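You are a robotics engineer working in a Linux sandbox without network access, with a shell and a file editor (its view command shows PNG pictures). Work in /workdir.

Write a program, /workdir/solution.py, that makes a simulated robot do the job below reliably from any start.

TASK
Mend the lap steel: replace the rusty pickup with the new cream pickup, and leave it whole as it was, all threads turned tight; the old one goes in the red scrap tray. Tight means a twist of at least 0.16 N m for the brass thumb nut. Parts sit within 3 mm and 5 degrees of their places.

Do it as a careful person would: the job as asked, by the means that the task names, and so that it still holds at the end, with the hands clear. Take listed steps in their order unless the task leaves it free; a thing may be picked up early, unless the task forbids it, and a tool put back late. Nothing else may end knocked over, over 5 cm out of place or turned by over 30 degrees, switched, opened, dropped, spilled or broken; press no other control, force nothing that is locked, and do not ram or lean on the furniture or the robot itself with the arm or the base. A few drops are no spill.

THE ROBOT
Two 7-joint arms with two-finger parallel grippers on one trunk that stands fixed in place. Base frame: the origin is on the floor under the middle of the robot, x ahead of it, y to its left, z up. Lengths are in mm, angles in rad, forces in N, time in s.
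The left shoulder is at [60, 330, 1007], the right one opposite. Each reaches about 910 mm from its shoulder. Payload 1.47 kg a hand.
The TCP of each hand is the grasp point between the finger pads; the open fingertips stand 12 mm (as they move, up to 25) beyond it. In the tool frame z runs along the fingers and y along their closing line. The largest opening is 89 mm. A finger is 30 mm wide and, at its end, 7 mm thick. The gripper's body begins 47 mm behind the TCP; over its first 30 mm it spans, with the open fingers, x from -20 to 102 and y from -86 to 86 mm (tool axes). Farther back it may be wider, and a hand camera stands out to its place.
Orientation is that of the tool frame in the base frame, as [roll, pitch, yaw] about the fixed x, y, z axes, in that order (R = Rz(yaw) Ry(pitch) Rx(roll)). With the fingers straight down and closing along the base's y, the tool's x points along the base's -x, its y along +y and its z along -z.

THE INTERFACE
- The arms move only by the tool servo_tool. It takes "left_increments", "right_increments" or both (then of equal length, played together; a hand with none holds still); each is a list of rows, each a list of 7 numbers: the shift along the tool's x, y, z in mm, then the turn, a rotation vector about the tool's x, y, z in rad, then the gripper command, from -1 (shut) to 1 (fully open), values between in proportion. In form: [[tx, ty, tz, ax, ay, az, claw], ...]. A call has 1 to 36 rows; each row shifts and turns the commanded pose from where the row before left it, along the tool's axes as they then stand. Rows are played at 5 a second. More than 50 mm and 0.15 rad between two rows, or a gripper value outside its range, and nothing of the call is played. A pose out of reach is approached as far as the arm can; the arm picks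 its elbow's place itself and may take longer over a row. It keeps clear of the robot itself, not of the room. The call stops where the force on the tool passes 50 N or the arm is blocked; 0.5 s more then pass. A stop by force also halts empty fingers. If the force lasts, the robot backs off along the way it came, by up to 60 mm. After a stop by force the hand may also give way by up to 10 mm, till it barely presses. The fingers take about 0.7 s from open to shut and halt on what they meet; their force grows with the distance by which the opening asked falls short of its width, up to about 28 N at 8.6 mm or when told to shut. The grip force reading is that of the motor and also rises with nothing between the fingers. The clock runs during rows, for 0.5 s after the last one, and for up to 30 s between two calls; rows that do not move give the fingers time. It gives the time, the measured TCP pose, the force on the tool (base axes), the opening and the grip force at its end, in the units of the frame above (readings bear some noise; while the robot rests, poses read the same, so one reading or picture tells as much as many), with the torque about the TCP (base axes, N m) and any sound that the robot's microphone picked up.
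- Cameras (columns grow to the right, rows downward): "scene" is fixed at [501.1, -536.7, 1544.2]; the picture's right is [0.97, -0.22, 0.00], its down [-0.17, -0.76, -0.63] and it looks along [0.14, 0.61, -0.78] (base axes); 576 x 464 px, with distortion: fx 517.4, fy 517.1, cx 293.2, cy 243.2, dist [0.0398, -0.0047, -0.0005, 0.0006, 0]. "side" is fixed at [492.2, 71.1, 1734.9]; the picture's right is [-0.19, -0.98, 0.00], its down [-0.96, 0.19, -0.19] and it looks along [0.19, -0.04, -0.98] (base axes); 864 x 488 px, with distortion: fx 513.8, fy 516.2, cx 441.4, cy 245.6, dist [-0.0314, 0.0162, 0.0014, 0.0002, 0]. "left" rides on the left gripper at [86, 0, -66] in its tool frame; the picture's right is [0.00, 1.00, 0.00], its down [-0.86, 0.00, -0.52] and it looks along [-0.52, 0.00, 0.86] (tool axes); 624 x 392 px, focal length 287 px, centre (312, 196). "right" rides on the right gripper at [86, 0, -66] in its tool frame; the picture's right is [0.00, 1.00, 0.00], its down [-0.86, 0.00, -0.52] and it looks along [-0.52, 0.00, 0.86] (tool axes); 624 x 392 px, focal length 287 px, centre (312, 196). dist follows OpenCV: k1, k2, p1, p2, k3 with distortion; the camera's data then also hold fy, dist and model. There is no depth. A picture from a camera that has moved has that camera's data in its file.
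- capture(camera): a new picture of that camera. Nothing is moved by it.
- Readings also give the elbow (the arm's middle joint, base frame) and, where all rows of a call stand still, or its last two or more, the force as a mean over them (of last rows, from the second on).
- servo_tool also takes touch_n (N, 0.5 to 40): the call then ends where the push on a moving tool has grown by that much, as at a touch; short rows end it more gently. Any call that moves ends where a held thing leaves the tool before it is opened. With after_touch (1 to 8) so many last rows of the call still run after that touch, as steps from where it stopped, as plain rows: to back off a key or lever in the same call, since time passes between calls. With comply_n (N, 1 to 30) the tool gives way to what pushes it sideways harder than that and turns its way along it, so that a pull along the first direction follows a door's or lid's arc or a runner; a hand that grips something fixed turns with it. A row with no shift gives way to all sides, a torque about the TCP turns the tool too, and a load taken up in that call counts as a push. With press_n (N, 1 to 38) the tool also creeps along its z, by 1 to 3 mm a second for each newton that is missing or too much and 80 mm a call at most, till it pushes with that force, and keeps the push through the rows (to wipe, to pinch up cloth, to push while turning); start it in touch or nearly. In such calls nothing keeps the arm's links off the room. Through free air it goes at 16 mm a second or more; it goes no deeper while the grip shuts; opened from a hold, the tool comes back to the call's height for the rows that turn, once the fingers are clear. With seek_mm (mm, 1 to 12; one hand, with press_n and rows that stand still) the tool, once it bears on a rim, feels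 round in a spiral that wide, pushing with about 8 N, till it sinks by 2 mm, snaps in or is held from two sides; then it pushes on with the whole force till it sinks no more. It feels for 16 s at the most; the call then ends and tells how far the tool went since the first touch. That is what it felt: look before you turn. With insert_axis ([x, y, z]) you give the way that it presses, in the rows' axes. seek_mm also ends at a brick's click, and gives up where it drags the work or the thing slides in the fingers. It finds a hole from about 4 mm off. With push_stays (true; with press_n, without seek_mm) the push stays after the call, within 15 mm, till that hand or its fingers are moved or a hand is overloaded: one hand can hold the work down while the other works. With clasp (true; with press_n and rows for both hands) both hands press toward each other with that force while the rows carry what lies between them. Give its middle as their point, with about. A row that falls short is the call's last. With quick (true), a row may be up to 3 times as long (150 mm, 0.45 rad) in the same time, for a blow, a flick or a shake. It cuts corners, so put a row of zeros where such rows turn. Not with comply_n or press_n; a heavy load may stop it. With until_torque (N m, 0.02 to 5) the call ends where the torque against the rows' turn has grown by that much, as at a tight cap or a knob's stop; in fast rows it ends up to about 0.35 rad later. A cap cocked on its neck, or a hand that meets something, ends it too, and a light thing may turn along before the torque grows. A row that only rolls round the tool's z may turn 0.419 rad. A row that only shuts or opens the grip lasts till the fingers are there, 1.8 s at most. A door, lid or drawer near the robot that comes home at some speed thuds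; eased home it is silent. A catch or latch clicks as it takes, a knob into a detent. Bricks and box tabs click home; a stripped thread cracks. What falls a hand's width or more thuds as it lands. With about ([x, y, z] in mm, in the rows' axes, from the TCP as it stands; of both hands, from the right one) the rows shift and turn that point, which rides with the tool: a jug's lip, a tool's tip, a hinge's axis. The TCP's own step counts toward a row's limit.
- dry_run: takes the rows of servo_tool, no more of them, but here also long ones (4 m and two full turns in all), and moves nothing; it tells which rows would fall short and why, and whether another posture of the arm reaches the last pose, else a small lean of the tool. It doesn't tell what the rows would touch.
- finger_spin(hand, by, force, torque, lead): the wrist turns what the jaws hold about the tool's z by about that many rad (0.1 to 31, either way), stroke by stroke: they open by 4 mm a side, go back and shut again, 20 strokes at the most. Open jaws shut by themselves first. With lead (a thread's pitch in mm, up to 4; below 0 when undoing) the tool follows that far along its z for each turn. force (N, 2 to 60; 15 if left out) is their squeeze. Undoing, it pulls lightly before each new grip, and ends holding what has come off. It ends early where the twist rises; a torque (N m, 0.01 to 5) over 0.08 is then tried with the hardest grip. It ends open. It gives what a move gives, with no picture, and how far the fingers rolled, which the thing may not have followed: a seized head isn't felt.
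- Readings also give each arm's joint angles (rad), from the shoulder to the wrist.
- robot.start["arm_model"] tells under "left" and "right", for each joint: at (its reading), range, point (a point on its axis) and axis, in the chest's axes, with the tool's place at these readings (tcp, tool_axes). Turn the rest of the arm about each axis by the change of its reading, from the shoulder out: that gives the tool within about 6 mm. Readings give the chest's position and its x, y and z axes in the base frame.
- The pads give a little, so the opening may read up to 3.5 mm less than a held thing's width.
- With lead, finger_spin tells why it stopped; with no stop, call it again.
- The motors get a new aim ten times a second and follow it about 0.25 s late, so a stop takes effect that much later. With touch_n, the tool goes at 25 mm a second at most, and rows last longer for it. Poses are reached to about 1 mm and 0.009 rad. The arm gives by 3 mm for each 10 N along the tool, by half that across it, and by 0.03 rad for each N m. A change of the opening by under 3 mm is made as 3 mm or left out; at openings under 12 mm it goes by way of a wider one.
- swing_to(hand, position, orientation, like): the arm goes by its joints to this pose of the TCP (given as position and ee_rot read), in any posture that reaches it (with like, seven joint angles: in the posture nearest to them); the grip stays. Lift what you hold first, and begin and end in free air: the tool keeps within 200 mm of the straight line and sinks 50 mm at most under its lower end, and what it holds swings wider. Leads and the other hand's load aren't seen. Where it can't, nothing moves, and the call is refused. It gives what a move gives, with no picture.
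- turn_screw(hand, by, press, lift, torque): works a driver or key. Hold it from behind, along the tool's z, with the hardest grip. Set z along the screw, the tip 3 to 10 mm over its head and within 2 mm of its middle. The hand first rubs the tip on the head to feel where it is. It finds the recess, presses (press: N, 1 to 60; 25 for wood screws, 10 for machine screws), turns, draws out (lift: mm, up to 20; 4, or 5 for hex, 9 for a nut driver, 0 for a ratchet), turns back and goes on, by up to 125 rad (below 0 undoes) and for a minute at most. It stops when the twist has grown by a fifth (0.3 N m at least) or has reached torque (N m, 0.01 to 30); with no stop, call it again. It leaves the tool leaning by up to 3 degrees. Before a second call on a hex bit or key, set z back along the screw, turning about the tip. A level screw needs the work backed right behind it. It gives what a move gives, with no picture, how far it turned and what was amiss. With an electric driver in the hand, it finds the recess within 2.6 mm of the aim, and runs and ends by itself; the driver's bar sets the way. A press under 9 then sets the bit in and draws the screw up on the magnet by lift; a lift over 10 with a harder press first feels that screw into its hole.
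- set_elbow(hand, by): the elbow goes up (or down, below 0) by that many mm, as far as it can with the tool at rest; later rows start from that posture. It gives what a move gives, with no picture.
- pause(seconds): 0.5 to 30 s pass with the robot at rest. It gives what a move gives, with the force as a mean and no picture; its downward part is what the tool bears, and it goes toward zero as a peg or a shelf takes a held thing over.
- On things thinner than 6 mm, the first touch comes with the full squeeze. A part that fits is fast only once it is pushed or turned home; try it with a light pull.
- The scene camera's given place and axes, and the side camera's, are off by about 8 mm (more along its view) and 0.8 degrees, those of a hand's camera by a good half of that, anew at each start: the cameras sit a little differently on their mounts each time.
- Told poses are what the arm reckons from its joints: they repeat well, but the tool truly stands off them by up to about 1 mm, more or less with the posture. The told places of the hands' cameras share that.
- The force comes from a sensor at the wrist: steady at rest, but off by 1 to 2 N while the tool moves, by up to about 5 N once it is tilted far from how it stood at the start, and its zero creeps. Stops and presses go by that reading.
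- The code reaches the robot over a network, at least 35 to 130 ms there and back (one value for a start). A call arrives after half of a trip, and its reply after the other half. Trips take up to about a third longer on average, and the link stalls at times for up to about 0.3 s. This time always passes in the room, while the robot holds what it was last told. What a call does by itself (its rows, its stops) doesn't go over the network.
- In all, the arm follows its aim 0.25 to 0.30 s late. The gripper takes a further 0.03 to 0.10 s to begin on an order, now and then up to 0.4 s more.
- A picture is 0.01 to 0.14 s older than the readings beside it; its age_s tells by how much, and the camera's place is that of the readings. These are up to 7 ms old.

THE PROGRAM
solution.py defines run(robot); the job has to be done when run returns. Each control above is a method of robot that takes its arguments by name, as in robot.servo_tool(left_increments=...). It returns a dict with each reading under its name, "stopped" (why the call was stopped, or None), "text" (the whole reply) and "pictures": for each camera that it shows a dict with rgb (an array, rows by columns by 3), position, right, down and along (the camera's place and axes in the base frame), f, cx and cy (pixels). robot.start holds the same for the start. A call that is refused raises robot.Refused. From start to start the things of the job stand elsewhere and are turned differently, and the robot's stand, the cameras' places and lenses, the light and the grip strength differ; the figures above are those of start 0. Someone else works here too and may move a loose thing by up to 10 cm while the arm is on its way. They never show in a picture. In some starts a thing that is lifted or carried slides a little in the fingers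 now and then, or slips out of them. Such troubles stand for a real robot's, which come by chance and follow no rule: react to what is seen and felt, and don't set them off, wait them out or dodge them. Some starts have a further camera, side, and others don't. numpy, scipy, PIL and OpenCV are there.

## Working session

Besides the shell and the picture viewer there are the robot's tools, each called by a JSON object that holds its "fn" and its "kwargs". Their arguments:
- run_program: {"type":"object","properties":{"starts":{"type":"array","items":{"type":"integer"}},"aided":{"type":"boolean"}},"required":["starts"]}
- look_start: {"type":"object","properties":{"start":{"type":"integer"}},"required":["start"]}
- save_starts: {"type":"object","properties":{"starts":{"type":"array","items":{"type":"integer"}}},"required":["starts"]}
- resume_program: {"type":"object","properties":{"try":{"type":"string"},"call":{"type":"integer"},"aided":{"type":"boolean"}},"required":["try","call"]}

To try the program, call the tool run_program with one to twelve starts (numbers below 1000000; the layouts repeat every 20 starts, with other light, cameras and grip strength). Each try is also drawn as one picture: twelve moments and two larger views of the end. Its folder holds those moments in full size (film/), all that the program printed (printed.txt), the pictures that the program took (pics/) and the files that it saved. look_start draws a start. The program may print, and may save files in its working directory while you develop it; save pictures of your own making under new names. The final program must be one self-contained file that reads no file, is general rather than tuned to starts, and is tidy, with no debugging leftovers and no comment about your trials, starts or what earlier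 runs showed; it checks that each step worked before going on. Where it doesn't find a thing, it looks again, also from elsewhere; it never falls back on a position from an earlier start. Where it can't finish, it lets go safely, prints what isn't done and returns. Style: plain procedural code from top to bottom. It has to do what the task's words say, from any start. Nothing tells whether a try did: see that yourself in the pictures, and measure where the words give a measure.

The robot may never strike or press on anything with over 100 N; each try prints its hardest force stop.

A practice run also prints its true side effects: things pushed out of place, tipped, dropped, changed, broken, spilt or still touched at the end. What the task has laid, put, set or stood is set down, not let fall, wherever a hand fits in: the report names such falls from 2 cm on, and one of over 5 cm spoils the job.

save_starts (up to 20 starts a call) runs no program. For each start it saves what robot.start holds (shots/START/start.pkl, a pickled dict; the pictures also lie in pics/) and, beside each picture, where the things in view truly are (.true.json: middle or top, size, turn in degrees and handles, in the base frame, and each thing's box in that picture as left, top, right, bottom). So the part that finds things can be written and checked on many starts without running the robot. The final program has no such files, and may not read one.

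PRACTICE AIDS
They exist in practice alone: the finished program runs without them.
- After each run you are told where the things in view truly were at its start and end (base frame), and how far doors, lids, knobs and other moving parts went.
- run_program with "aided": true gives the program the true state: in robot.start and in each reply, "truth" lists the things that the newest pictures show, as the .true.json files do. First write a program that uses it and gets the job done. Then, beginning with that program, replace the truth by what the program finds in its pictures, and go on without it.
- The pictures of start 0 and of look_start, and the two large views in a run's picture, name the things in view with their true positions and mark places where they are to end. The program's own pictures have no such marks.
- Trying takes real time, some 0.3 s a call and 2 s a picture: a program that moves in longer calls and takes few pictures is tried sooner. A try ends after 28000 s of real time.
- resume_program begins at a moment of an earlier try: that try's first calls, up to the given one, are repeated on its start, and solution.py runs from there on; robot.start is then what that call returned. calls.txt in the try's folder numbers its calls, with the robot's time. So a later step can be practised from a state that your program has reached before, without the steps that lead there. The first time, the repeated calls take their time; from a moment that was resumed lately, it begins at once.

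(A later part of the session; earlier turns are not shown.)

```bash
cd /workdir && wc -l src/* dev/*.py dev/*.sh && cat src/a_models.py
```

```text
   201 src/a_models.py
   222 src/b_vision.py
   203 src/c_arms.py
   342 src/d_seeing.py
   478 src/e_job.py
     8 dev/_resume.py
    18 dev/an6.py
    54 dev/ba.py
    53 dev/base.py
    31 dev/col.py
    19 dev/e1.py
    16 dev/e2.py
    12 dev/e3.py
    30 dev/e4.py
    22 dev/e5.py
    13 dev/e6.py
    30 dev/e7.py
    14 dev/e8.py
    20 dev/e9.py
     5 dev/ed.py
    12 dev/f1.py
    23 dev/g1.py
    29 dev/g2.py
    10 dev/g3.py
    31 dev/geo.py
    21 dev/inject.py
    76 dev/log.py
    14 dev/mkresume.py
    60 dev/mo.py
    16 dev/mont.py
    26 dev/ortho.py
    35 dev/t.py
     8 dev/t1.py
    15 dev/t2.py
    10 dev/t3.py
    15 dev/t4.py
     8 dev/t5.py
    24 dev/torture.py
     6 dev/x1.py
    12 dev/x2.py
     2 dev/build.sh
     3 dev/show.sh
  2247 total
"""Swaps the lap steel's rusty pickup for the cream one.

Nut off, hand rest off, old pickup into the tray; then new pickup, hand rest and nut on again.
Things are found by their colour and placed exactly by laying a model's edges on the picture of a
hand camera. Poses are 4 x 4 matrices in the base frame; lengths are in mm, angles in rad.
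"""
from contextlib import suppress
from functools import cache
from itertools import product
from types import SimpleNamespace

import cv2
import numpy as np
from scipy.optimize import least_squares
from scipy.spatial import ConvexHull
from scipy.spatial.transform import Rotation

TABLE = 740.0
UP = np.array([0.0, 0.0, 1.0])


class Setback(Exception):
    """A step did not work and may be tried again."""


# ---------------------------------------------------------------- frames

def frame(place=(0, 0, 0), turn=(0, 0, 0)):
    """A pose from a place and a rotation (matrix or rotation vector)."""
    pose = np.eye(4)
    pose[:3, :3] = turn if np.ndim(turn) == 2 else Rotation.from_rotvec(turn).as_matrix()
    pose[:3, 3] = place
    return pose


def inverse(pose):
    return np.linalg.inv(pose)


def apply(pose, points):
    return np.asarray(points) @ pose[:3, :3].T + pose[:3, 3]


def raised(pose, height):
    return frame(height * UP) @ pose


def rotation_vector(pose):
    return Rotation.from_matrix(pose[:3, :3]).as_rotvec()


def distance(a, b):
    return np.linalg.norm(a[:3, 3] - b[:3, 3])


def angle_between(a, b):
    return np.linalg.norm(rotation_vector(inverse(a) @ b))


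def heading(pose):
    return np.arctan2(pose[1, 0], pose[0, 0])


def roll_of(pose):
    """The part of a rotation that goes round z."""
    return np.arctan2(pose[1, 0] - pose[0, 1], pose[0, 0] + pose[1, 1])


def tilt(pose):
    return np.arccos(np.clip(pose[2, 2], -1, 1))


def wrap(angle, period=2 * np.pi):
    return (angle + period / 2) % period - period / 2


# ---------------------------------------------------------------- the things
# A shape is a list of (convex solid, material), lowest first; a solid is an array of its corners.
# Edges within one material are not looked for, nor are those of material 0, which only hides.

def block(x0, x1, y0, y1, z0, z1, corner=0.0, bevel=0.0):
    """A box with rounded upright edges and bevelled level ones."""
    arc = np.linspace(0, np.pi / 2, 7)
    points = []
    for inset, rise in ((bevel, 0), (0.3 * bevel, 0.3 * bevel), (0, bevel)):
        radius = max(corner - inset, 0)
        points += [(x + sx * (radius * np.cos(a) - radius - inset), y + sy * (radius * np.sin(a) - radius - inset), z)
                   for x, sx in ((x0, -1), (x1, 1)) for y, sy in ((y0, -1), (y1, 1))
                   for z in (z0 + rise, z1 - rise) for a in arc]
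    return np.unique(np.round(points, 3), axis=0)


def disc(x, y, radius, z0, z1):
    return block(x - radius, x + radius, y - radius, y + radius, z0, z1, radius)


def body_piece(stations):
    """A stretch of the guitar's body, from (place along it, half width) pairs."""
    return np.array([(side * (half - inset), y - inset * (y > 100), z) for y, half in stations
                     for side in (-1, 1) for z, inset in ((0, 1.5), (-1.5, 0), (-40, 0), (-42, 2))])


def sheet_piece(profile):
    """A stretch of the hand rest's bent sheet, from (place along it, height) pairs."""
    return np.array([(x, y, z) for x, z in profile for y in (-18.1, 18.1)])


STRINGS = 10.5 * (np.arange(6) - 2.5)
BOUT = ((-100, 69.1), (-55, 80.9), (-40, 84.5), (-25, 86.4), (55, 86.4), (66, 85), (80, 81.4), (92, 76.3),
        (102, 68.9), (109, 59.5), (113.6, 45), (115.1, 22.5))
NECK = ((-100, 69.1), (-140, 57.9), (-170, 53.3), (-200, 50), (-280, 44.5), (-400, 38.6), (-540, 38), (-678, 42))
BEND = np.array([(39 + r * np.cos(a), 16 + r * np.sin(a)) for a in np.linspace(0, np.pi / 2, 5) for r in (7, 9)])

# The guitar's origin is the middle of the pocket's mouth, with y toward the bridge.
GUITAR = ([(body_piece(BOUT), 1)]
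          + [(body_piece(NECK[n:n + 2]), 1) for n in range(len(NECK) - 1)]
          + [(block(-29.3 + n / 4, 29.3 - n / 4, -155.7 - 95 * n, -60.7 - 95 * n, 0, 2.6), 2) for n in range(5)]
          + [(block(-36.9, 36.9, 46, 88.1, 0, 2.4), 3)]
          + [(disc(x, 74.1, 1.65, 2.4, 2.4), 4) for x in STRINGS]
          + [(block(-38, 38, 40, 50, 0, 15), 0)]
          + [(disc(x, 0, 3, 0, 10), 0) for x in (-64, 64)]
          + [(disc(x, 62, 9.6, 0, 12), 5) for x in (-61.1, 61.1)])
# The other origins are the middles of the things' feet, with x along their length.
PICKUP = [(block(-36.1, 36.1, -12.2, 12.2, 0, 22.2, 4.1, 2.6), 1)] + [(disc(x, 0, 2.4, 22.7, 22.7), 2) for x in STRINGS]
REST = ([(block(46, 75.3, -18.1, 18.1, 0, 2, 4) * (side, 1, 1), 1) for side in (-1, 1)]
        + [(disc(x, 0, 3, 2, 2), 2) for x in (-64, 64)]
        + [(sheet_piece(profile) * (side, 1, 1), 1) for side in (-1, 1)
           for profile in (((46, 0), (48, 0), (46, 16), (48, 16)), BEND)]
        + [(sheet_piece(((-40, 23), (-40, 25), (40, 23), (40, 25))), 1)])
NUT = [(disc(0, 0, 9.1, 0, 3.4), 1), (disc(0, 0, 5, 3.4, 27), 1), (disc(0, 0, 12.1, 27, 37.1), 1)]
TRAY = [(block(-70, 70, -50.1, 50.1, 0, 31, 8.5, 2.4), 1)]
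TRAY_WALLS = [wall * (side, side, 1) for side in (-1, 1)
              for wall in (block(66, 70, -50, 50, 0, 31), block(-70, 70, 46, 50, 0, 31))]
POCKET_MOUTH, POCKET_DEPTH = block(-37, 37, -13, 13, 0, 0), 10


def skin(pieces, count):
    """Points spread evenly over the faces of convex solids, and their normals, each as long as its share of area."""
    hulls = [ConvexHull(piece) for piece in pieces if np.linalg.matrix_rank(piece - piece[0], 0.01) == 3]
    triangles = np.vstack([hull.points[hull.simplices] for hull in hulls])
    normals = np.vstack([hull.equations[:, :3] for hull in hulls])
    areas = np.linalg.norm(np.cross(triangles[:, 1] - triangles[:, 0], triangles[:, 2] - triangles[:, 0]), axis=1) / 2
    picks = np.searchsorted(np.cumsum(areas), (np.arange(count) + 0.5) * areas.sum() / count)
    shares = np.random.default_rng(0).dirichlet((1, 1, 1), count)
    return (triangles[picks] * shares[..., None]).sum(1), normals[picks] * areas.sum() / count


# A colour is log(red / green) and log(green / blue), less those of the table's top, and their spreads.
TEAL, WOOD = (0, 0, 0.17, 0.2), (0.88, 0.38, 0.22, 0.2)
# A part is held by its width, with the TCP at one of its holds above its foot. It rights itself from a tilt up
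# to steady; on its side it lies rolled by side. Its pinches are the other ways to take it: the closing axis, the
# width there and the point between the pads.
PICKUP_WAYS = dict(shape=PICKUP, period=np.pi, width=24, holds=[36.5], seat=frame(-POCKET_DEPTH * UP),
                   steady=0.45, side=np.pi / 2,
                   pinches=[((1, 0, 0), 72, (0, 0, 11))]
                   + [(axis, width, (x, 0, 11)) for axis, width in (((0, 1, 0), 24), (UP, 22)) for x in (-20, 0, 20)])
THINGS = {
    "guitar": SimpleNamespace(shape=GUITAR, colour=WOOD, period=2 * np.pi),
    "tray": SimpleNamespace(shape=TRAY, colour=(1.3, 0.08, 0.45, 0.15), period=np.pi),
    "old pickup": SimpleNamespace(colour=(0.9, 0.45, 0.3, 0.28), **PICKUP_WAYS),
    "new pickup": SimpleNamespace(colour=(0.48, 0.25, 0.14, 0.14), **PICKUP_WAYS),
    "hand rest": SimpleNamespace(shape=REST, colour=(0.43, 0.04, 0.14, 0.11), period=np.pi, width=36, holds=[33, 39],
                                 seat=frame(), steady=0.2, side=np.pi / 2,
                                 pinches=[((0, 1, 0), 36, (x, 0, 21)) for x in (-30, 0, 30)]),
    "nut": SimpleNamespace(shape=NUT, colour=(0.62, 0.7, 0.28, 0.3), period=0, width=24, holds=[49.5],
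                           seat=frame((-64, 0, 2)), steady=0.08, side=1.47,
                           pinches=[(UP, 37, (0, 0, 18.5))]
                           + [((np.cos(a), np.sin(a), 0), 24, (0, 0, 31)) for a in np.arange(16) * np.pi / 16]),
}
PARTS = ("old pickup", "new pickup", "hand rest", "nut")


def solids(name, pose=np.eye(4)):
    pieces = TRAY_WALLS if name == "tray" else [solid for solid, _ in THINGS[name].shape]
    return [apply(pose, piece) for piece in pieces]


@cache
def own_corners(name):
    return np.vstack(solids(name))


def corners(name, pose=np.eye(4)):
    return apply(pose, own_corners(name))


def middle(name, pose=np.eye(4)):
    points = corners(name)
    return apply(pose, (points.min(0) + points.max(0)) / 2)


def rolled(name, pose, angle):
    """The pose turned about the thing's own x, through its middle."""
    return pose @ frame(middle(name), (angle, 0, 0)) @ frame(-middle(name))


def twin(name, pose, like):
    """The same pose of a symmetric thing, turned about its own z to be nearest to another pose."""
    between, period = inverse(pose) @ like, THINGS[name].period
    turn = roll_of(between)
    return pose @ frame(turn=(turn - wrap(turn, period) if period else turn) * UP)
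```

```bash
cd /workdir && cat src/b_vision.py
```

```text
# ---------------------------------------------------------------- pictures

CAMERA_ON_TOOL = frame((86.43, 0, -66.85), [[0, -0.85636, -0.51638], [1, 0, 0], [0, -0.51638, 0.85636]])


def fingertip(opening):
    """How far the fingers reach beyond the TCP."""
    return 24.5 - 12.5 * (opening / 89) ** 3


def finger_solids(opening, margin=0.0):
    tip, gap = fingertip(opening) + margin, opening / 2 - 0.7 * margin
    pieces = (block(-15 - margin, 15 + margin, gap, gap + 7.5 + 1.7 * margin, -20, tip),
              block(-15, 15, gap, gap + 15, -20, tip - 8),
              block(-18, 18, gap, gap + 21, -45, tip - 24), block(-18, 18, gap + 10, 80, -55, tip - 60))
    return [piece * (1, side, 1) for piece in pieces for side in (-1, 1)]


def make_view(picture, mount=np.eye(4), opening=None):
    """A picture as lightness and colour against the table's top, with its camera and blind parts."""
    rgb, f, cx, cy = (picture[key] for key in ("rgb", "f", "cx", "cy"))
    if "dist" in picture:
        lens = np.array([[f, 0, cx], [0, picture.get("fy", f), cy], [0, 0, 1]])
        rgb = cv2.undistort(rgb, lens, np.array(picture["dist"], float), None, np.array([[f, 0, cx], [0, f, cy], [0, 0, 1]]))
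    logs = np.log(cv2.GaussianBlur(rgb.astype(np.float32), (0, 0), 0.7) + 6)
    colour = np.dstack([logs.mean(2), logs[..., 0] - logs[..., 1], logs[..., 1] - logs[..., 2]])
    top = colour[(colour[..., 1] < -0.2) & (colour[..., 0] > 3.6)]
    colour -= np.median(top, axis=0) if len(top) > 500 else np.float32([4.5, -0.41, 0])
    told = frame(picture["position"], np.array([picture[key] for key in ("right", "down", "along")]).T)
    view = SimpleNamespace(colour=colour, f=f, centre=np.array([cx, cy]), told=told, camera=told @ mount,
                           tool=told @ inverse(CAMERA_ON_TOOL), blind=np.zeros(rgb.shape[:2], np.uint8))
    if opening is not None:
        for solid in finger_solids(opening, 1.5):
            paint(view.blind, view, apply(view.tool, solid), 255)
    return view


def project(view, points, camera=None):
    seen = apply(inverse(view.camera if camera is None else camera), points)
    return seen[..., :2] / np.maximum(seen[..., 2:], 1) * view.f + view.centre


def fill_hull(canvas, pixels, value):
    """Fills the convex hull of the pixels and gives the indices of its corners."""
    hull = cv2.convexHull(pixels.astype(np.float32), returnPoints=False).ravel()
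    cv2.fillConvexPoly(canvas, np.round(pixels[hull] * 16).astype(np.int32), value, shift=4)
    return hull


def paint(canvas, view, solid, value):
    if apply(inverse(view.camera), solid)[:, 2].min() > 15:
        return fill_hull(canvas, project(view, solid), value)
    return None


def sample(image, pixels, outside=0, method=cv2.INTER_LINEAR):
    return cv2.remap(image, pixels.astype(np.float32), None, method, borderValue=(outside,) * 4)


def likeness(view, colour):
    """From 0 to 1 for each pixel: how well it matches the colour."""
    away = (((view.colour[..., 1:] - np.float32(colour[:2])) / np.float32(colour[2:])) ** 2).sum(2)
    return 1 / (1 + away ** 2)


def render(shape, pose, view):
    """For each pixel the number of the solid that it shows (255: hidden), and the solids' outlines."""
    layer = np.zeros_like(view.blind)
    eye = apply(inverse(pose), view.camera[:3, 3])
    hulls = []
    for n, (solid, _) in enumerate(shape):
        turned_away = np.ptp(solid[:, 2]) == 0 and eye[2] - solid[0, 2] < 0.3 * np.linalg.norm(eye - solid[0])
        hulls.append(None if turned_away else paint(layer, view, apply(pose, solid), n + 1))
    return np.maximum(layer, view.blind), hulls


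def material_table(shape):
    return np.array([0] + [material for _, material in shape] + [0] * (255 - len(shape)))


def edge_points(shape, pose, view):
    """Points along those edges of a shape that the view should show, their normals and materials."""
    layer, hulls = render(shape, pose, view)
    material_of = material_table(shape)
    found = [np.zeros((0, 6))]
    for n, ((solid, material), hull) in enumerate(zip(shape, hulls)):
        if hull is None or not material:
            continue
        ring = solid[np.append(hull, hull[0])]
        sides = np.diff(project(view, apply(pose, ring)), axis=0)
        lengths = np.linalg.norm(sides, axis=1) + 1e-9
        ends = np.append(0, np.cumsum(lengths))
        at = np.arange(1e-10, min(ends[-1], 6000), 3.0)
        side = np.searchsorted(ends, at) - 1
        points = ring[side] + (ring[side + 1] - ring[side]) * ((at - ends[side]) / lengths[side])[:, None]
        normals = sides[side][:, ::-1] * (1, -1) / lengths[side, None]
        lines = project(view, apply(pose, points))[:, None] + normals[:, None] * np.array([[-3], [0], [2], [4]])
        across = sample(layer, lines, 255, cv2.INTER_NEAREST)
        on, beyond = across[:, 1], across[:, 2]
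        keep = (across.max(1) < 255) & (beyond <= n) & (material_of[beyond] != material)
        keep &= (on <= n + 1) | (material_of[on] == material)
        found.append(np.c_[points, normals, np.full(len(at), material)][keep])
    found = np.vstack(found)
    return found[:, :3], found[:, 3:5], found[:, 5]


def edge_strength(view, pixels, normals, reach):
    """How strongly the picture changes along each normal, in half-pixel steps out to the reach."""
    steps = np.arange(-2 * reach - 2, 2 * reach + 3) / 2
    lines = pixels[:, None] + normals[:, None] * steps[:, None]
    along = normals[:, None, ::-1] * (1, -1)
    profile = sum(sample(view.colour, lines + k * along, np.nan) for k in (-1, 0, 1)) / 3
    change = (profile[:, 4:] - profile[:, :-4]) * np.float32([0.5, 1, 0.7])
    return np.nan_to_num(np.linalg.norm(change, axis=2))


def nearest_edges(view, pixels, normals, width):
    """For each point, how many pixels along its normal a strong near edge lies, and its strength."""
    strength = edge_strength(view, pixels, normals, 5)
    before, middle, after = strength[:, :-2], strength[:, 1:-1], strength[:, 2:]
    at = np.arange(-9, 10) / 2
    merit = middle * ((middle >= before) & (middle > after)) * np.exp(-0.5 * (at / width) ** 2)
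    best = np.arange(len(pixels)), merit.argmax(1)
    fraction = (after - before)[best] / (2 * (2 * middle - before - after)[best] + 1e-6)
    return at[best[1]] + np.clip(fraction, -1, 1) / 2, middle[best]


def nudged(pose, axes, change):
    """The pose shifted along the given axes and turned round them."""
    turn = Rotation.from_rotvec(axes @ change[3:]).as_matrix()
    return frame(pose[:3, 3] + axes @ change[:3], turn @ pose[:3, :3])


def fit(shape, guess, views, slack, axes):
    """Lays a shape's edges on the pictures'. slack is how far off the guess may be along and round the axes.

    Two rounds of random trials get near; three of robust least squares finish. The support is the
    share of the shape's visible edges that the pictures bear out.
    """
    slack = np.asarray(slack, float) + 1e-6
    change = np.zeros(6)
    dice = np.random.default_rng(0)
    for spread, width in ((1, 2.5), (0.3, 1.2), (0, 2.5), (0, 1.5), (0, 1.2)):
        pose = nudged(guess, axes, change * slack)
        shifted = [nudged(guess, axes, (change + unit / 100) * slack) for unit in np.eye(6)]
        seen = []
        for view in views:
            points, normals, materials = edge_points(shape, pose, view)
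            pixels = project(view, apply(pose, points))
            moves = np.array([project(view, apply(other, points)) for other in shifted]) - pixels
            if len(points):
                seen.append((view, pixels, normals, points, materials, 100 * (moves * normals).sum(2).T))
        if sum(len(item[1]) for item in seen) < 20:
            return SimpleNamespace(pose=guess, support=0.0, merit=0.0)
        pixels, normals, points, materials, slopes = (np.concatenate(column) for column in list(zip(*seen))[1:])
        if spread:
            reach = int(min(70, 4 + 2.5 * spread * np.linalg.norm(slopes, axis=1).max()))
            strength = np.vstack([edge_strength(*item[:3], reach) for item in seen])
            strength = cv2.GaussianBlur(strength / (strength + 0.15), (0, 0), 2 * width, sigmaY=0.01)
            trials = dice.normal(size=(3000, 6)) * spread * dice.uniform(0, 1, (3000, 1)) ** 0.3
            columns = np.clip(np.round(2 * (slopes @ trials.T + reach)).astype(int), 0, 4 * reach)
            change = change + trials[np.take_along_axis(strength, columns, 1).mean(0).argmax()]
            continue
        offset, strength = np.hstack([nearest_edges(*item[:3], width) for item in seen])
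        swell = 0.4 * (materials[:, None] == np.unique(materials))  # blur widens or narrows each material
        system = np.c_[slopes, swell]
        prior = np.append(change, np.zeros(swell.shape[1]))
        step = np.zeros(len(prior))
        for _ in range(8):
            weight = strength ** 2 / (strength ** 2 + 0.01) / (1 + ((offset - system @ step) / (0.4 * width)) ** 2)
            step = np.linalg.solve(system.T @ (system * weight[:, None]) + np.eye(len(prior)),
                                   system.T @ (weight * offset) - prior)
        change = change + step[:6]
    good = (abs(offset - system @ step) < 1) & (strength > 0.07)
    targets = pixels + normals * (offset - swell @ step[6:])[:, None]
    return SimpleNamespace(pose=nudged(guess, axes, change * slack), support=good.mean(),
                           merit=good.sum() - (~good).sum(), marks=good[materials == 2],
                           points=points[good], normals=normals[good], targets=targets[good])


def colour_share(name, shape, pose, view):
    """How well the thing's place in the picture shows the thing's colour."""
    inside = material_table(shape)[render(shape, pose, view)[0]] == 1
    return likeness(view, THINGS[name].colour)[inside].mean() if inside.any() else 0.0


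# ---------------------------------------------------------------- the table from above

CELL = 3.0
PLAN = np.dstack(np.meshgrid(np.arange(380, 1100, CELL), np.arange(-900, 1000, CELL)))


def cell_of(points):
    return (np.asarray(points)[..., :2] - PLAN[0, 0]) / CELL


def from_above(view, image, height):
    """An image of this view as it would lie on a level plane; 0 where the camera does not see."""
    pixels = project(view, np.dstack([PLAN, np.full(PLAN.shape[:2], height)]))
    return sample(image * (view.blind == 0), np.clip(pixels, -10, 10000))


def spot(name, view):
    """Where a patch of the thing's colour and outline stands out most on the table: how much (up to 2), and its pose."""
    thing, points = THINGS[name], corners(name)
    level = frame((TABLE - points[:, 2].min()) * UP)
    contrast = from_above(view, likeness(view, thing.colour) - likeness(view, TEAL), TABLE + 0.65 * np.ptp(points[:, 2]))
    radius = int(np.linalg.norm(points[:, :2], axis=1).max() / CELL) + 6
    best = 0.0, level
    for yaw in np.arange(0, thing.period or 0.01, min(0.17, 8 / radius)):
        pose = frame(turn=yaw * UP) @ level
        layer = np.zeros((2 * radius + 1,) * 2, np.uint8)
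        for solid, material in thing.shape:
            fill_hull(layer, apply(pose, solid)[:, :2] / CELL + radius, 1 if material == 1 or name != "guitar" else 2)
        ring = cv2.dilate(layer, np.ones((11, 11))).astype(bool) & ~cv2.dilate(layer, np.ones((3, 3))).astype(bool)
        stencil = (layer == 1) / (layer == 1).sum() - ring / ring.sum()
        _, score, _, (column, row) = cv2.minMaxLoc(cv2.filter2D(contrast, -1, stencil, borderType=cv2.BORDER_CONSTANT))
        if score > best[0]:
            best = score, frame((*PLAN[row, column], 0)) @ pose
    return best
```

```bash
cd /workdir && cat src/c_arms.py
```

```text
# ---------------------------------------------------------------- the arms

HANDS = ("left", "right")
HANG = frame(turn=np.diag([1.0, -1.0, -1.0]))  # fingers down, camera on the +x side
HAND_BODY = [block(-20, 30, -86, 86, -77, -47), block(30, 102, -40, 40, -100, -47), disc(0, 0, 48, -250, -90)]
TRAVEL_HEIGHT = TABLE + 135
CLEARANCE = 9
OPEN = 89
EASY_POSTURE = [0, 0.3, 0, 1.8, 0, 1.1, 0]  # elbow up and forward, no joint near its stop


def begin(robot):
    """All that the program keeps track of."""
    job = SimpleNamespace(robot=robot, reading=robot.start, arms={}, worker=None, places={}, lost=set(), doubted=set(),
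                          seated={"old pickup", "hand rest", "nut"}, bare=np.zeros(PLAN.shape[:2], bool))
    for hand in HANDS:
        shoulder = np.add(robot.start["chest position"], robot.start["arm_model"][hand]["point"][0])
        job.arms[hand] = SimpleNamespace(shoulder=shoulder, aim=tool_pose(job, hand), opening=OPEN,
                                         mount=np.eye(4), held=None, grip=None, width=0)
    return job


def tool_pose(job, hand):
    return frame(job.reading[hand + "_position"], Rotation.from_euler("xyz", job.reading[hand + "_ee_rot"]).as_matrix())


def outward(job, hand, place):
    """The direction from the shoulder to a place."""
    x, y = place[:2] - job.arms[hand].shoulder[:2]
    return np.arctan2(y, x)


def nearest_hands(job, place):
    return sorted(HANDS, key=lambda hand: np.linalg.norm(place - job.arms[hand].shoulder))


def within_reach(job, hand, pose):
    """The wrist lies 247 mm behind the TCP and 76 mm aside; the arm must not be quite stretched."""
    wrist = apply(pose, (0, 0, -247)) - job.arms[hand].shoulder
    along = wrist @ pose[:3, 2]
    return np.hypot(along, np.linalg.norm(wrist - along * pose[:3, 2]) - 76) < 634


def is_easy(job, hand, pose):
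    """Whether the arm reaches a pose without straightening its wrist or winding it up."""
    facing_out = frame(turn=-outward(job, hand, pose[:3, 3]) * UP) @ pose
    return within_reach(job, hand, pose) and facing_out[0, 2] < 0.45 and abs(roll_of(facing_out @ HANG)) < 2.4


def height_map(job, without=None):
    heights = np.full(PLAN.shape[:2], TABLE, np.float32)
    known = [solid for name, pose in job.places.items() if name != without for solid in solids(name, pose)]
    for solid in sorted(known, key=lambda solid: solid[:, 2].max()):
        fill_hull(heights, cell_of(solid), float(solid[:, 2].max()))
    return heights


def headroom(heights, points):
    """How far the points could sink before one of them met something."""
    return (points[:, 2] - sample(heights, cell_of(points)[None], TABLE, cv2.INTER_NEAREST)[0]).min()


@cache
def hand_points(opening):
    """Points all over a hand, in the tool's frame."""
    fingers = finger_solids(opening)
    return np.vstack([*fingers, skin(fingers[:4], 1200)[0], skin(fingers[4:], 400)[0], skin(HAND_BODY, 700)[0]])


def way_between(job, hand, start, goal, step):
    """The poses along a straight move that rolls the wrist the way it has room."""
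    turn = inverse(start) @ goal
    roll = roll_of(turn)
    if abs(roll) > 0.3:
        joints = job.reading[hand + "_joint angles"]
        wound = (joints[4] + joints[6]) * (-1 if hand == "left" else 1)
        wound += outward(job, hand, goal[:3, 3]) - outward(job, hand, start[:3, 3])
        roll = wrap(wound + roll) - wound
    lean = rotation_vector(turn @ frame(turn=-roll * UP))
    shift = goal[:3, 3] - start[:3, 3]
    count = int(max(np.linalg.norm(shift) / step, (abs(roll) + np.linalg.norm(lean)) / 0.14)) + 1
    return [frame(share * shift) @ start @ frame(turn=share * lean) @ frame(turn=share * roll * UP)
            for share in np.linspace(0, 1, count + 1)[1:]]


def is_holding(job, hand, width):
    return job.reading[hand + "_gripper_force"] > 8 and abs(job.reading[hand + "_opening"] - width) < 5


def follow(job, hand, poses, opening=None, **options):
    """Moves the tool through these poses. With a touch asked for, tells whether it ended so."""
    arm = job.arms[hand]
    arm.opening = arm.opening if opening is None else opening
    steps = [inverse(a) @ b for a, b in zip([arm.aim, *poses], poses)]
    rows = [[*step[:3, 3].tolist(), *rotation_vector(step).tolist(), 2 * arm.opening / OPEN - 1] for step in steps]
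    for first in range(0, len(rows), 36):
        job.reading = job.robot.servo_tool(**{hand + "_increments": rows[first:first + 36]}, **options)
        if job.reading["stopped"]:
            break
    stopped, reached, goal = job.reading["stopped"], tool_pose(job, hand), poses[-1]
    aim, way = goal, (goal - arm.aim)[:3, 3]
    if stopped and way.any():
        aim = frame(way * ((reached - goal)[:3, 3] @ way) / (way @ way)) @ goal
    # The robot keeps its commanded pose between calls, and a reading is only a coarse sample of it.
    close = distance(aim, reached) < 2.5 and angle_between(aim, reached) < 0.025
    error = np.append((reached - aim)[:3, 3], rotation_vector(reached @ inverse(aim)))
    arm.aim = nudged(aim, np.eye(3), 0.3 * error) if close else reached
    if arm.held:
        name = arm.held
        job.places[name] = reached @ inverse(arm.grip)
        if not is_holding(job, hand, arm.width):
            arm.held = None
            job.lost.add(name)
            raise Setback(f"the {name} slipped from the fingers")
    if not options and (stopped or distance(goal, reached) > 8 or angle_between(goal, reached) > 0.08):
        raise Setback(f"the {hand} arm did not get there ({stopped or 'it fell short'})")
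    return bool(stopped)


def move(job, hand, goal, opening=None, step=40, **options):
    return follow(job, hand, way_between(job, hand, job.arms[hand].aim, goal, step), opening, **options)


def set_jaws(job, hand, opening):
    follow(job, hand, [job.arms[hand].aim] * 5, opening)


def spin(job, hand, **options):
    """Lets the robot turn the nut stroke by stroke; gives its reason for stopping early."""
    job.reading = job.robot.finger_spin(hand=hand, force=25, **options)
    arm = job.arms[hand]
    arm.aim = tool_pose(job, hand)
    arm.opening = 0 if is_holding(job, hand, THINGS["nut"].width) else job.reading[hand + "_opening"]
    return job.reading["stopped"]


def go_over(job, hand, goal, opening):
    """Up, across and down; straight there if the goal is close by."""
    start = job.arms[hand].aim
    if np.linalg.norm((goal - start)[:2, 3]) > 12 or angle_between(start, goal) > 0.2:
        if start[2, 3] < TRAVEL_HEIGHT - 3:
            move(job, hand, raised(start, TRAVEL_HEIGHT - start[2, 3]), step=20)
        if goal[2, 3] < TRAVEL_HEIGHT - 3:
            move(job, hand, raised(goal, TRAVEL_HEIGHT - goal[2, 3]), opening, step=30)
    move(job, hand, goal, opening, step=30)


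def is_wound_up(job, hand):
    """Whether the shoulder or the wrist has turned over, so that a joint may soon be at its stop."""
    return np.abs(job.reading[hand + "_joint angles"])[[0, 2, 4]].max() > 1.7


def go_home(job, hand):
    """Takes an empty hand out of the way, to its own side; going by the joints unwinds the arm."""
    arm = job.arms[hand]
    home = frame(arm.shoulder * (1, 1.55, 1) + (500, 0, 0)) @ HANG
    if distance(arm.aim, home) < 20 and not is_wound_up(job, hand):
        return
    with suppress(Setback):
        move(job, hand, raised(arm.aim, max(0, TRAVEL_HEIGHT + 60 - arm.aim[2, 3])), step=20)
    with suppress(job.robot.Refused):
        job.reading = job.robot.swing_to(hand=hand, position=home[:3, 3].tolist(), orientation=[np.pi, 0, 0],
                                         like=EASY_POSTURE)
        arm.aim = tool_pose(job, hand)
    move(job, hand, home, OPEN)


def travel(job, hand, goal, opening=OPEN):
    """Takes an empty hand to a pose, over all that is on the table."""
    go_home(job, HANDS[hand == "left"])
    if is_wound_up(job, hand):
        go_home(job, hand)
    go_over(job, hand, goal, opening)


def carry(job, hand, pose):
    """Carries the held part to just above a pose, low over whatever lies on the way, so that it cannot fall far."""
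    arm = job.arms[hand]
    heights = np.maximum(height_map(job, arm.held), TABLE + 31)  # the tray may have been moved into the way
    heights = cv2.dilate(heights, np.ones((3, 3)))
    part = solids(arm.held, inverse(arm.grip))
    load = np.vstack([hand_points(arm.width), skin(part, 800)[0], *part])
    way = [arm.aim, *way_between(job, hand, arm.aim, pose @ arm.grip, 10)]
    floors = [tool[2, 3] - headroom(heights, apply(tool, load)) for tool in way]
    poses = [arm.aim]
    for n, tool in enumerate(way):
        height = max(floors[max(n - 1, 0):n + 2]) + CLEARANCE
        poses += way_between(job, hand, poses[-1], raised(tool, height - tool[2, 3]), 13)
    follow(job, hand, poses[1:])


def outlook(job, hand, place, reach, aside=0.0, lean=0.0):
    """A tool pose whose camera sees a place from so far; aside turns it from facing the shoulder."""
    away = outward(job, hand, place)
    seen_at = apply(CAMERA_ON_TOOL, (0, -0.09 * reach, reach))
    for lean in np.arange(lean, 1.0, 0.06):
        leaning = frame(place, lean * np.array([np.sin(away), -np.cos(away), 0]))
        pose = leaning @ frame(turn=(away + aside) * UP) @ HANG @ frame(-seen_at)
        if within_reach(job, hand, pose):
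            break
    return pose
```

```bash
cd /workdir && cat src/d_seeing.py
```

```text
# ---------------------------------------------------------------- finding things

NEAR = (3, 3, 0.8, 0.002, 0.002, 0.03)
ROUGH = (12, 12, 3, 0.003, 0.003, 0.1)
FLAT = (3, 3, 2, 0.01, 0.01, 0.1)
ASKEW = (3, 3, 3, 0.1, 0.1, 0.1)


def look(job, camera):
    picture = job.robot.capture(camera=camera)["pictures"][camera]
    if camera in HANDS:
        return make_view(picture, job.arms[camera].mount, job.reading[camera + "_opening"])
    return make_view(picture)


def look_at(job, hand, place, reach, aside=0.0, lean=0.0):
    pose = outlook(job, hand, place, reach, aside, lean)
    travel(job, hand, raised(pose, max(0, 20 - headroom(height_map(job), apply(pose, hand_points(OPEN))))))
    return look(job, hand)


def look_wide(job, hand, place):
    return look_at(job, hand, place, 400, lean=0.45)


def look_round(job, hand, place):
    """Three close views of a place, from different sides."""
    return [look_at(job, hand, place, *stand) for stand in ((190, 1.35, 0), (215, 0, 0.35), (190, -1.35, 0))]


def note_bare_table(job, view):
    """Brings the map of bare table up to date wherever no known thing is in the way."""
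    known = view.blind.copy()
    for name, pose in job.places.items():
        for solid in solids(name, pose):
            paint(known, view, solid, 255)
    seen = from_above(view, np.float32(cv2.dilate(known, np.ones((11, 11))) == 0), TABLE) > 0.99
    seen &= np.linalg.norm(PLAN - view.camera[:2, 3], axis=2) < 1.6 * (view.camera[2, 3] - TABLE)
    teal = cv2.medianBlur(from_above(view, likeness(view, TEAL), TABLE), 3) > 0.3
    job.bare[seen] = teal[seen]


def note_place(job, name, pose):
    job.places[name] = pose
    job.lost.discard(name)
    if name == "guitar":
        for part in job.seated:
            job.places[part] = pose @ THINGS[part].seat


def note_lost(job, name):
    job.lost.add(name)
    job.seated.discard(name)


def off_seat(job, name, pose):
    """How far a part is from its place on the guitar: sideways, up and in angle."""
    seat = job.places["guitar"] @ THINGS[name].seat
    off = inverse(seat) @ twin(name, pose, seat)
    return np.linalg.norm(off[:2, 3]), off[2, 3], angle_between(off, np.eye(4))


def unhidden(job, name, pose, view):
    """The view made blind wherever something else may stand in front of a thing."""
    blind, top = view.blind.copy(), corners(name, pose)[:, 2].max() if name != "guitar" else 0
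    for other in set(job.places) - {name} - job.lost:
        place = job.places[other]
        centre, eye = apply(inverse(place), (middle(name, pose), view.camera[:3, 3]))
        taller = other in PARTS and corners(other, place)[:, 2].max() > top
        for solid in solids(other):
            nearest = np.clip(centre, solid.min(0), solid.max(0))
            if taller or (name in PARTS and other not in PARTS and (eye - nearest) @ (nearest - centre) > 0):
                paint(blind, view, apply(place, solid), 255)
    return SimpleNamespace(**{**vars(view), "blind": blind})


def is_in_pocket(job, name, pose):
    return THINGS[name].shape is PICKUP and np.linalg.norm(middle(name, pose) - job.places["guitar"][:3, 3]) < 12


def proud_of_pocket(job, pose):
    """A pickup's shape, less what the pocket hides of it."""
    floor = (-np.inf, -np.inf, job.places["guitar"][2, 3])
    return [(apply(inverse(pose), np.maximum(apply(pose, PICKUP[0][0]), floor)), 1), *PICKUP[1:]]


def match(job, name, views, guess, slack, axes=np.eye(3)):
    """Fits a thing near a guess; gives the fit if its edges and its colour are there, and a pickup's poles."""
    pocketed = is_in_pocket(job, name, guess)
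    shape = proud_of_pocket(job, guess) if pocketed else THINGS[name].shape
    views = [unhidden(job, name, guess, view) for view in views]
    found = fit(shape, guess, views, slack, axes)
    if found.support < 0.6 or (THINGS[name].shape is PICKUP and len(found.marks) > 10 and found.marks.mean() < 0.45):
        return None
    if pocketed and corners(name, found.pose)[:, 2].min() < job.places["guitar"][2, 3] - POCKET_DEPTH - 2.5:
        return None  # that is the rim of the empty pocket
    return found if np.mean([colour_share(name, shape, found.pose, view) for view in views]) > 0.3 else None


def best_of(fits):
    return max(filter(None, fits), key=lambda found: found.merit, default=None)


def see(job, name, view):
    """Finds a thing where it should be, turned over there, or else standing on the table nearby; notes its pose."""
    found = None if name in job.lost else match(job, name, [view], job.places[name], NEAR)
    if found is None and name not in job.lost and THINGS[name].shape is PICKUP and tilt(job.places[name]) > 1:
        found = match(job, name, [view], rolled(name, job.places[name], np.pi), NEAR)
    if found is None or found.support < 0.75:
        score, pose = spot(name, view)
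        found = best_of([found, match(job, name, [view], pose, ROUGH) if score > 0.4 else None])
    if found is None:
        note_lost(job, name)
        raise Setback(f"the {name} is not where it was")
    note_place(job, name, found.pose)


def see_in_hand(job, hand, view):
    """Measures how the held part sits between the fingers; tells whether that worked."""
    arm = job.arms[hand]
    guess, axes = view.tool @ inverse(arm.grip), view.tool[:3, :3]
    sunk = match(job, arm.held, [view], guess, (0.7, 1, 4, 0.01, 0.02, 0.01), axes)
    slid = match(job, arm.held, [view], guess, (6, 1, 6, 0.015, 0.2, 0.015), axes)
    found = sunk if sunk and (not slid or sunk.support > slid.support - 0.08) else slid
    if found:
        job.places[arm.held] = found.pose
        arm.grip = inverse(found.pose) @ view.tool
    return bool(found)


def regions(job, name, view):
    """A number for each pixel by what it should show: 0 table, 1 wood, 254 a border or none of the work, 255 a finger."""
    guitar = job.places["guitar"]
    rows, columns = np.nonzero(job.bare)
    table = PLAN[rows, columns][cv2.convexHull(np.c_[columns, rows], returnPoints=False).ravel()]
    rays = np.dstack([(np.dstack(np.meshgrid(*map(np.arange, view.blind.shape[::-1]))) - view.centre) / view.f,
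                      np.ones(view.blind.shape)]) @ view.camera[:3, :3].T
    ground = view.camera[:3, 3] + rays * (TABLE - view.camera[2, 3]) / np.minimum(rays[..., 2:], -0.1)
    top = np.zeros(PLAN.shape[:2], np.uint8)
    fill_hull(top, cell_of(table), 1)
    on_table = sample(cv2.erode(top, np.ones((3, 3))), cell_of(ground), 0, cv2.INTER_NEAREST) > 0
    numbers = np.where(on_table & (apply(inverse(guitar), ground)[..., 0] < 110), 0, 254).astype(np.uint8)
    for solid, material in GUITAR + [(POCKET_MOUTH, 6 if name == "old pickup" else 1)]:
        paint(numbers, view, apply(guitar, solid), material or 3)
    for number, other in enumerate(set(job.places) - {name, "guitar"} - job.lost, 7):
        for solid in solids(other, job.places[other]):
            paint(numbers, view, solid, number)
    numbers[cv2.morphologyEx(numbers, cv2.MORPH_GRADIENT, np.ones((7, 7))) > 0] = 254
    return np.maximum(numbers, view.blind)


def evidence(job, name, view):
    """From -1 to 1 for each pixel: whether it looks more like the part than like what should be there."""
    numbers = regions(job, name, view)
    like = likeness(view, THINGS[name].colour)
    signs = np.minimum(2 * like - 1, 0) * (numbers == 254)
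    for number in np.unique(numbers[numbers < 254]):
        inside = numbers == number
        signs[inside] = (like - likeness(view, (*np.median(view.colour[inside], axis=0)[1:], 0.22, 0.22)))[inside]
    wood = numbers == 1
    if name == "old pickup":  # rust has the hue of wood, but is darker and mottled
        light = view.colour[..., 0]
        near, far = (cv2.GaussianBlur(light * wood, (0, 0), size) / cv2.GaussianBlur(wood + 1e-6, (0, 0), size)
                     for size in (3, 40))
        mottle = cv2.medianBlur(np.uint8(np.minimum(abs(light - near) * wood * 1000, 255)), 7)
        signs[wood] = (2 * like * np.clip((mottle - 8.0) / 10, 0, 1) * np.clip((far - light) / 0.15, 0, 1) - 1)[wood]
    return np.float32(signs)


def covered(views, maps, surface, turns, places):
    """For many poses at once: the evidence that the part's outline takes in, in square mm."""
    points, normals = surface
    total = np.zeros(len(places))
    for view, image in zip(views, maps):
        seen = (view.camera[:3, :3].T @ turns).astype(np.float32)
        at = seen @ points.T + np.float32(apply(inverse(view.camera), places))[..., None]
        depth = np.maximum(at[:, 2], 20)
        area = np.maximum(-(at * (seen @ normals.T)).sum(1), 0) / depth ** 3
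        pixels = (at[:, :2] / depth[:, None]).transpose(0, 2, 1) * view.f + np.float32(view.centre)
        total += (area * sample(image, pixels)).sum(1) * (view.camera[2, 3] - TABLE) ** 2
    return total / len(views)


def scatter(views, maps, count, dice):
    """Random points above the table that lie on the evidence in one of the views."""
    odds = np.array([np.maximum(cv2.blur(image, (7, 7)), 0) ** 2 for image in maps], float) + 1e-12
    which, rows, columns = np.unravel_index(dice.choice(odds.size, count, p=odds.ravel() / odds.sum()), odds.shape)
    cameras = np.array([view.camera for view in views])[which]
    rays = np.c_[(np.c_[columns, rows] - views[0].centre) / views[0].f, np.ones(count)]
    rays = (cameras[:, :3, :3] @ rays[..., None])[..., 0]
    return cameras[:, :3, 3] + rays * (dice.uniform(TABLE, TABLE + 70, (count, 1)) - cameras[:, 2:3, 3]) / rays[:, 2:]


def hunt(job, name, views, maps, lie=None):
    """The likeliest poses of a part: random ones, each then improved by trials.

    With a lie, the part rests flat, rolled by that angle about its x; without one it may lean anyhow.
    """
    dice, count = np.random.default_rng(0), 12000
    centre, heights = middle(name), height_map(job, name)
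    surface = np.float32(skin([solid - centre for solid in solids(name)], 240))
    depth = centre[2] - corners(name, rolled(name, np.eye(4), lie or 0))[:, 2].min()
    freedom = np.array([6, 6, 6, 0.25, 0.25, 0.25] if lie is None else [6, 6, 0, 0, 0, 0.25])
    turns = Rotation.from_rotvec(dice.uniform(-np.pi, np.pi, (count, 1)) * UP) * Rotation.from_rotvec(
        dice.normal(size=(count, 3)) * dice.choice((0.5, 2), (count, 1)) if lie is None else (lie, 0, 0))
    places = scatter(views, maps, count, dice) - turns.apply(dice.choice(surface[0], count)) / 2
    for number, spread in enumerate(np.geomspace(1, 0.1, 24)):
        if lie is not None:
            places[:, 2] = sample(heights, cell_of(places)[None], TABLE, cv2.INTER_NEAREST)[0] + depth
        scores = covered(views, maps, surface, turns.as_matrix(), places)
        winners = np.arange(0, len(scores), 8) + scores.reshape(-1, 8).argmax(1)
        winners = winners[np.argsort(-scores[winners])[:300 - 10 * number]]
        best = [frame(places[n], turns[n].as_matrix()) @ frame(-centre) for n in winners[:70] if scores[n] > 40]
        jumps = dice.normal(size=(8 * len(winners), 6)) * spread * freedom
        jumps[::8] = 0
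        turns = Rotation.from_rotvec(jumps[:, 3:]) * turns[winners.repeat(8)]
        places = np.clip(places[winners.repeat(8)] + jumps[:, :3], (-2000, -2000, TABLE + 8), (2000, 2000, TABLE + 85))
    poses = []
    for pose in best:
        if all(distance(pose, other) > 8 or angle_between(twin(name, pose, other), other) > 0.3 for other in poses):
            poses.append(pose)
    return poses


def pin_down(job, name, views):
    """The pose of a part, however it lies, from close views; None if it does not show there."""
    maps, side = [evidence(job, name, view) for view in views], THINGS[name].side
    flat = [pose for lie in (0, side, -side, np.pi) for pose in hunt(job, name, views, maps, lie)[:2]]
    askew = hunt(job, name, views, maps)[:5] + [job.places["guitar"] @ THINGS[name].seat]
    askew += [rolled(name, askew[0], n * np.pi / 2) for n in (1, 2, 3)]  # an outline hardly tells which side is up
    if THINGS[name].shape is PICKUP:  # it may lie in the pocket on any side, or wedged on an edge
        sunk = job.places["guitar"] @ THINGS[name].seat
        askew += [raised(rolled(name, sunk, n * np.pi / 4), 5 * (n % 2)) for n in range(1, 8)]
    if name in job.places:  # it may have fallen straight down
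        last = job.places[name]
        askew.append(raised(last, -headroom(height_map(job, name), corners(name, last))))
    flat = best_of(match(job, name, views, guess, FLAT) for guess in flat)
    askew = best_of(match(job, name, views, guess, ASKEW) for guess in askew)
    found = flat if flat and (not askew or flat.merit > 0.9 * askew.merit) else askew
    return found and found.pose


def lookouts(job, name):
    """One view after another: over the thing's last place, from the fixed cameras, then along the table."""
    if name in job.places:
        place = np.append(job.places[name][:2, 3], TABLE)
        yield look_wide(job, nearest_hands(job, place)[0], place)
    for hand in HANDS:
        go_home(job, hand)
    for camera in job.robot.start["pictures"]:
        if camera not in HANDS:
            yield look(job, camera)
    for y in (100, 400, -200, -500):
        place = np.array([640, y, TABLE])
        yield look_wide(job, nearest_hands(job, place)[0], place)


def leads(job, name):
    """The places worth a close look for a thing, one after another."""
    if name in PARTS and name in job.places:
        yield job.places[name]
    for view in lookouts(job, name):
        if name in PARTS:
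            yield from hunt(job, name, [view], [evidence(job, name, view)])[:1]
        else:
            score, guess = spot(name, view)
            yield from [guess] if score > 0.4 else []


def search(job, name):
    """Looks for a thing that is not where it was, and makes sure of it from close by."""
    if name in job.places and name not in job.lost:
        return
    note_lost(job, name)
    for guess in leads(job, name):
        place = middle(name, guess) if name in PARTS else guess[:3, 3]
        hand = nearest_hands(job, place)[0]
        with suppress(Setback):
            if name not in PARTS:
                return see(job, name, look_at(job, hand, place, 340, lean=0.2))
            pose = pin_down(job, name, look_round(job, hand, place))
            if pose is not None:
                return note_place(job, name, pose)
    raise Setback(f"the {name} is nowhere to be seen")


def solve_mount(views, fits, height, weight):
    """How the camera sits on its mount, and the pose of a level thing, from fits of it in several views."""
    guess = frame((*fits[0].pose[:2, 3], height), heading(fits[0].pose) * UP)
    spread = np.array([5, 5, 5, 0.008, 0.008, 0.008, 30, 30, 0.3, 0.0005, 0.0005, 0.2] + [0.4] * 3 * len(views))

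    def unpack(values):
        values = values * spread
        return frame(values[:3], values[3:6]), nudged(guess, np.eye(3), values[6:12]), values[12:].reshape(-1, 3)

    def misses(values):
        mount, pose, arm_errors = unpack(values)
        terms = [values]
        for view, found, error in zip(views, fits, arm_errors):
            pixels = project(view, apply(pose, found.points) + error, view.told @ mount)
            terms.append(((pixels - found.targets) * found.normals).sum(1) * weight / np.sqrt(len(pixels)))
        return np.concatenate(terms)

    result = least_squares(misses, np.zeros(len(spread)))
    if result.cost > weight ** 2 * len(views):
        raise Setback("the views do not agree")
    return unpack(result.x)[:2]


def calibrate(job, hand, name, height, weight):
    """Looks at a thing from three sides to learn both its pose and how the hand's camera sits."""
    search(job, name)
    wide = look_wide(job, hand, job.places[name][:3, 3])
    see(job, name, wide)
    views = look_round(job, hand, job.places[name][:3, 3])
    fits = [match(job, name, [view], job.places[name], (6, 6, 5, 0.01, 0.01, 0.02)) for view in views]
    if not all(fits):
        raise Setback(f"the {name} is not where it was")
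    job.arms[hand].mount, pose = solve_mount(views, fits, height, weight)
    note_place(job, name, pose)
    wide.camera = wide.told @ job.arms[hand].mount
    note_bare_table(job, wide)


def survey(job):
    """Finds the guitar, the tray and the new pickup, and calibrates both hands' cameras."""
    start = job.robot.start
    views = {camera: make_view(picture, opening=start.get(camera + "_opening"))
             for camera, picture in start["pictures"].items()}
    for name in {"guitar", "tray", "new pickup"} - set(job.places):
        score, pose = max((spot(name, view) for view in views.values()), key=lambda item: item[0])
        if score > 0.5:
            note_place(job, name, pose)
    for hand in HANDS:
        note_bare_table(job, views[hand])
        go_home(job, hand)
    search(job, "guitar")
    job.worker, helper = nearest_hands(job, job.places["guitar"][:3, 3])
    calibrate(job, helper, "tray", TABLE, weight=4)
    calibrate(job, job.worker, "guitar", TABLE + 42, weight=10)
```

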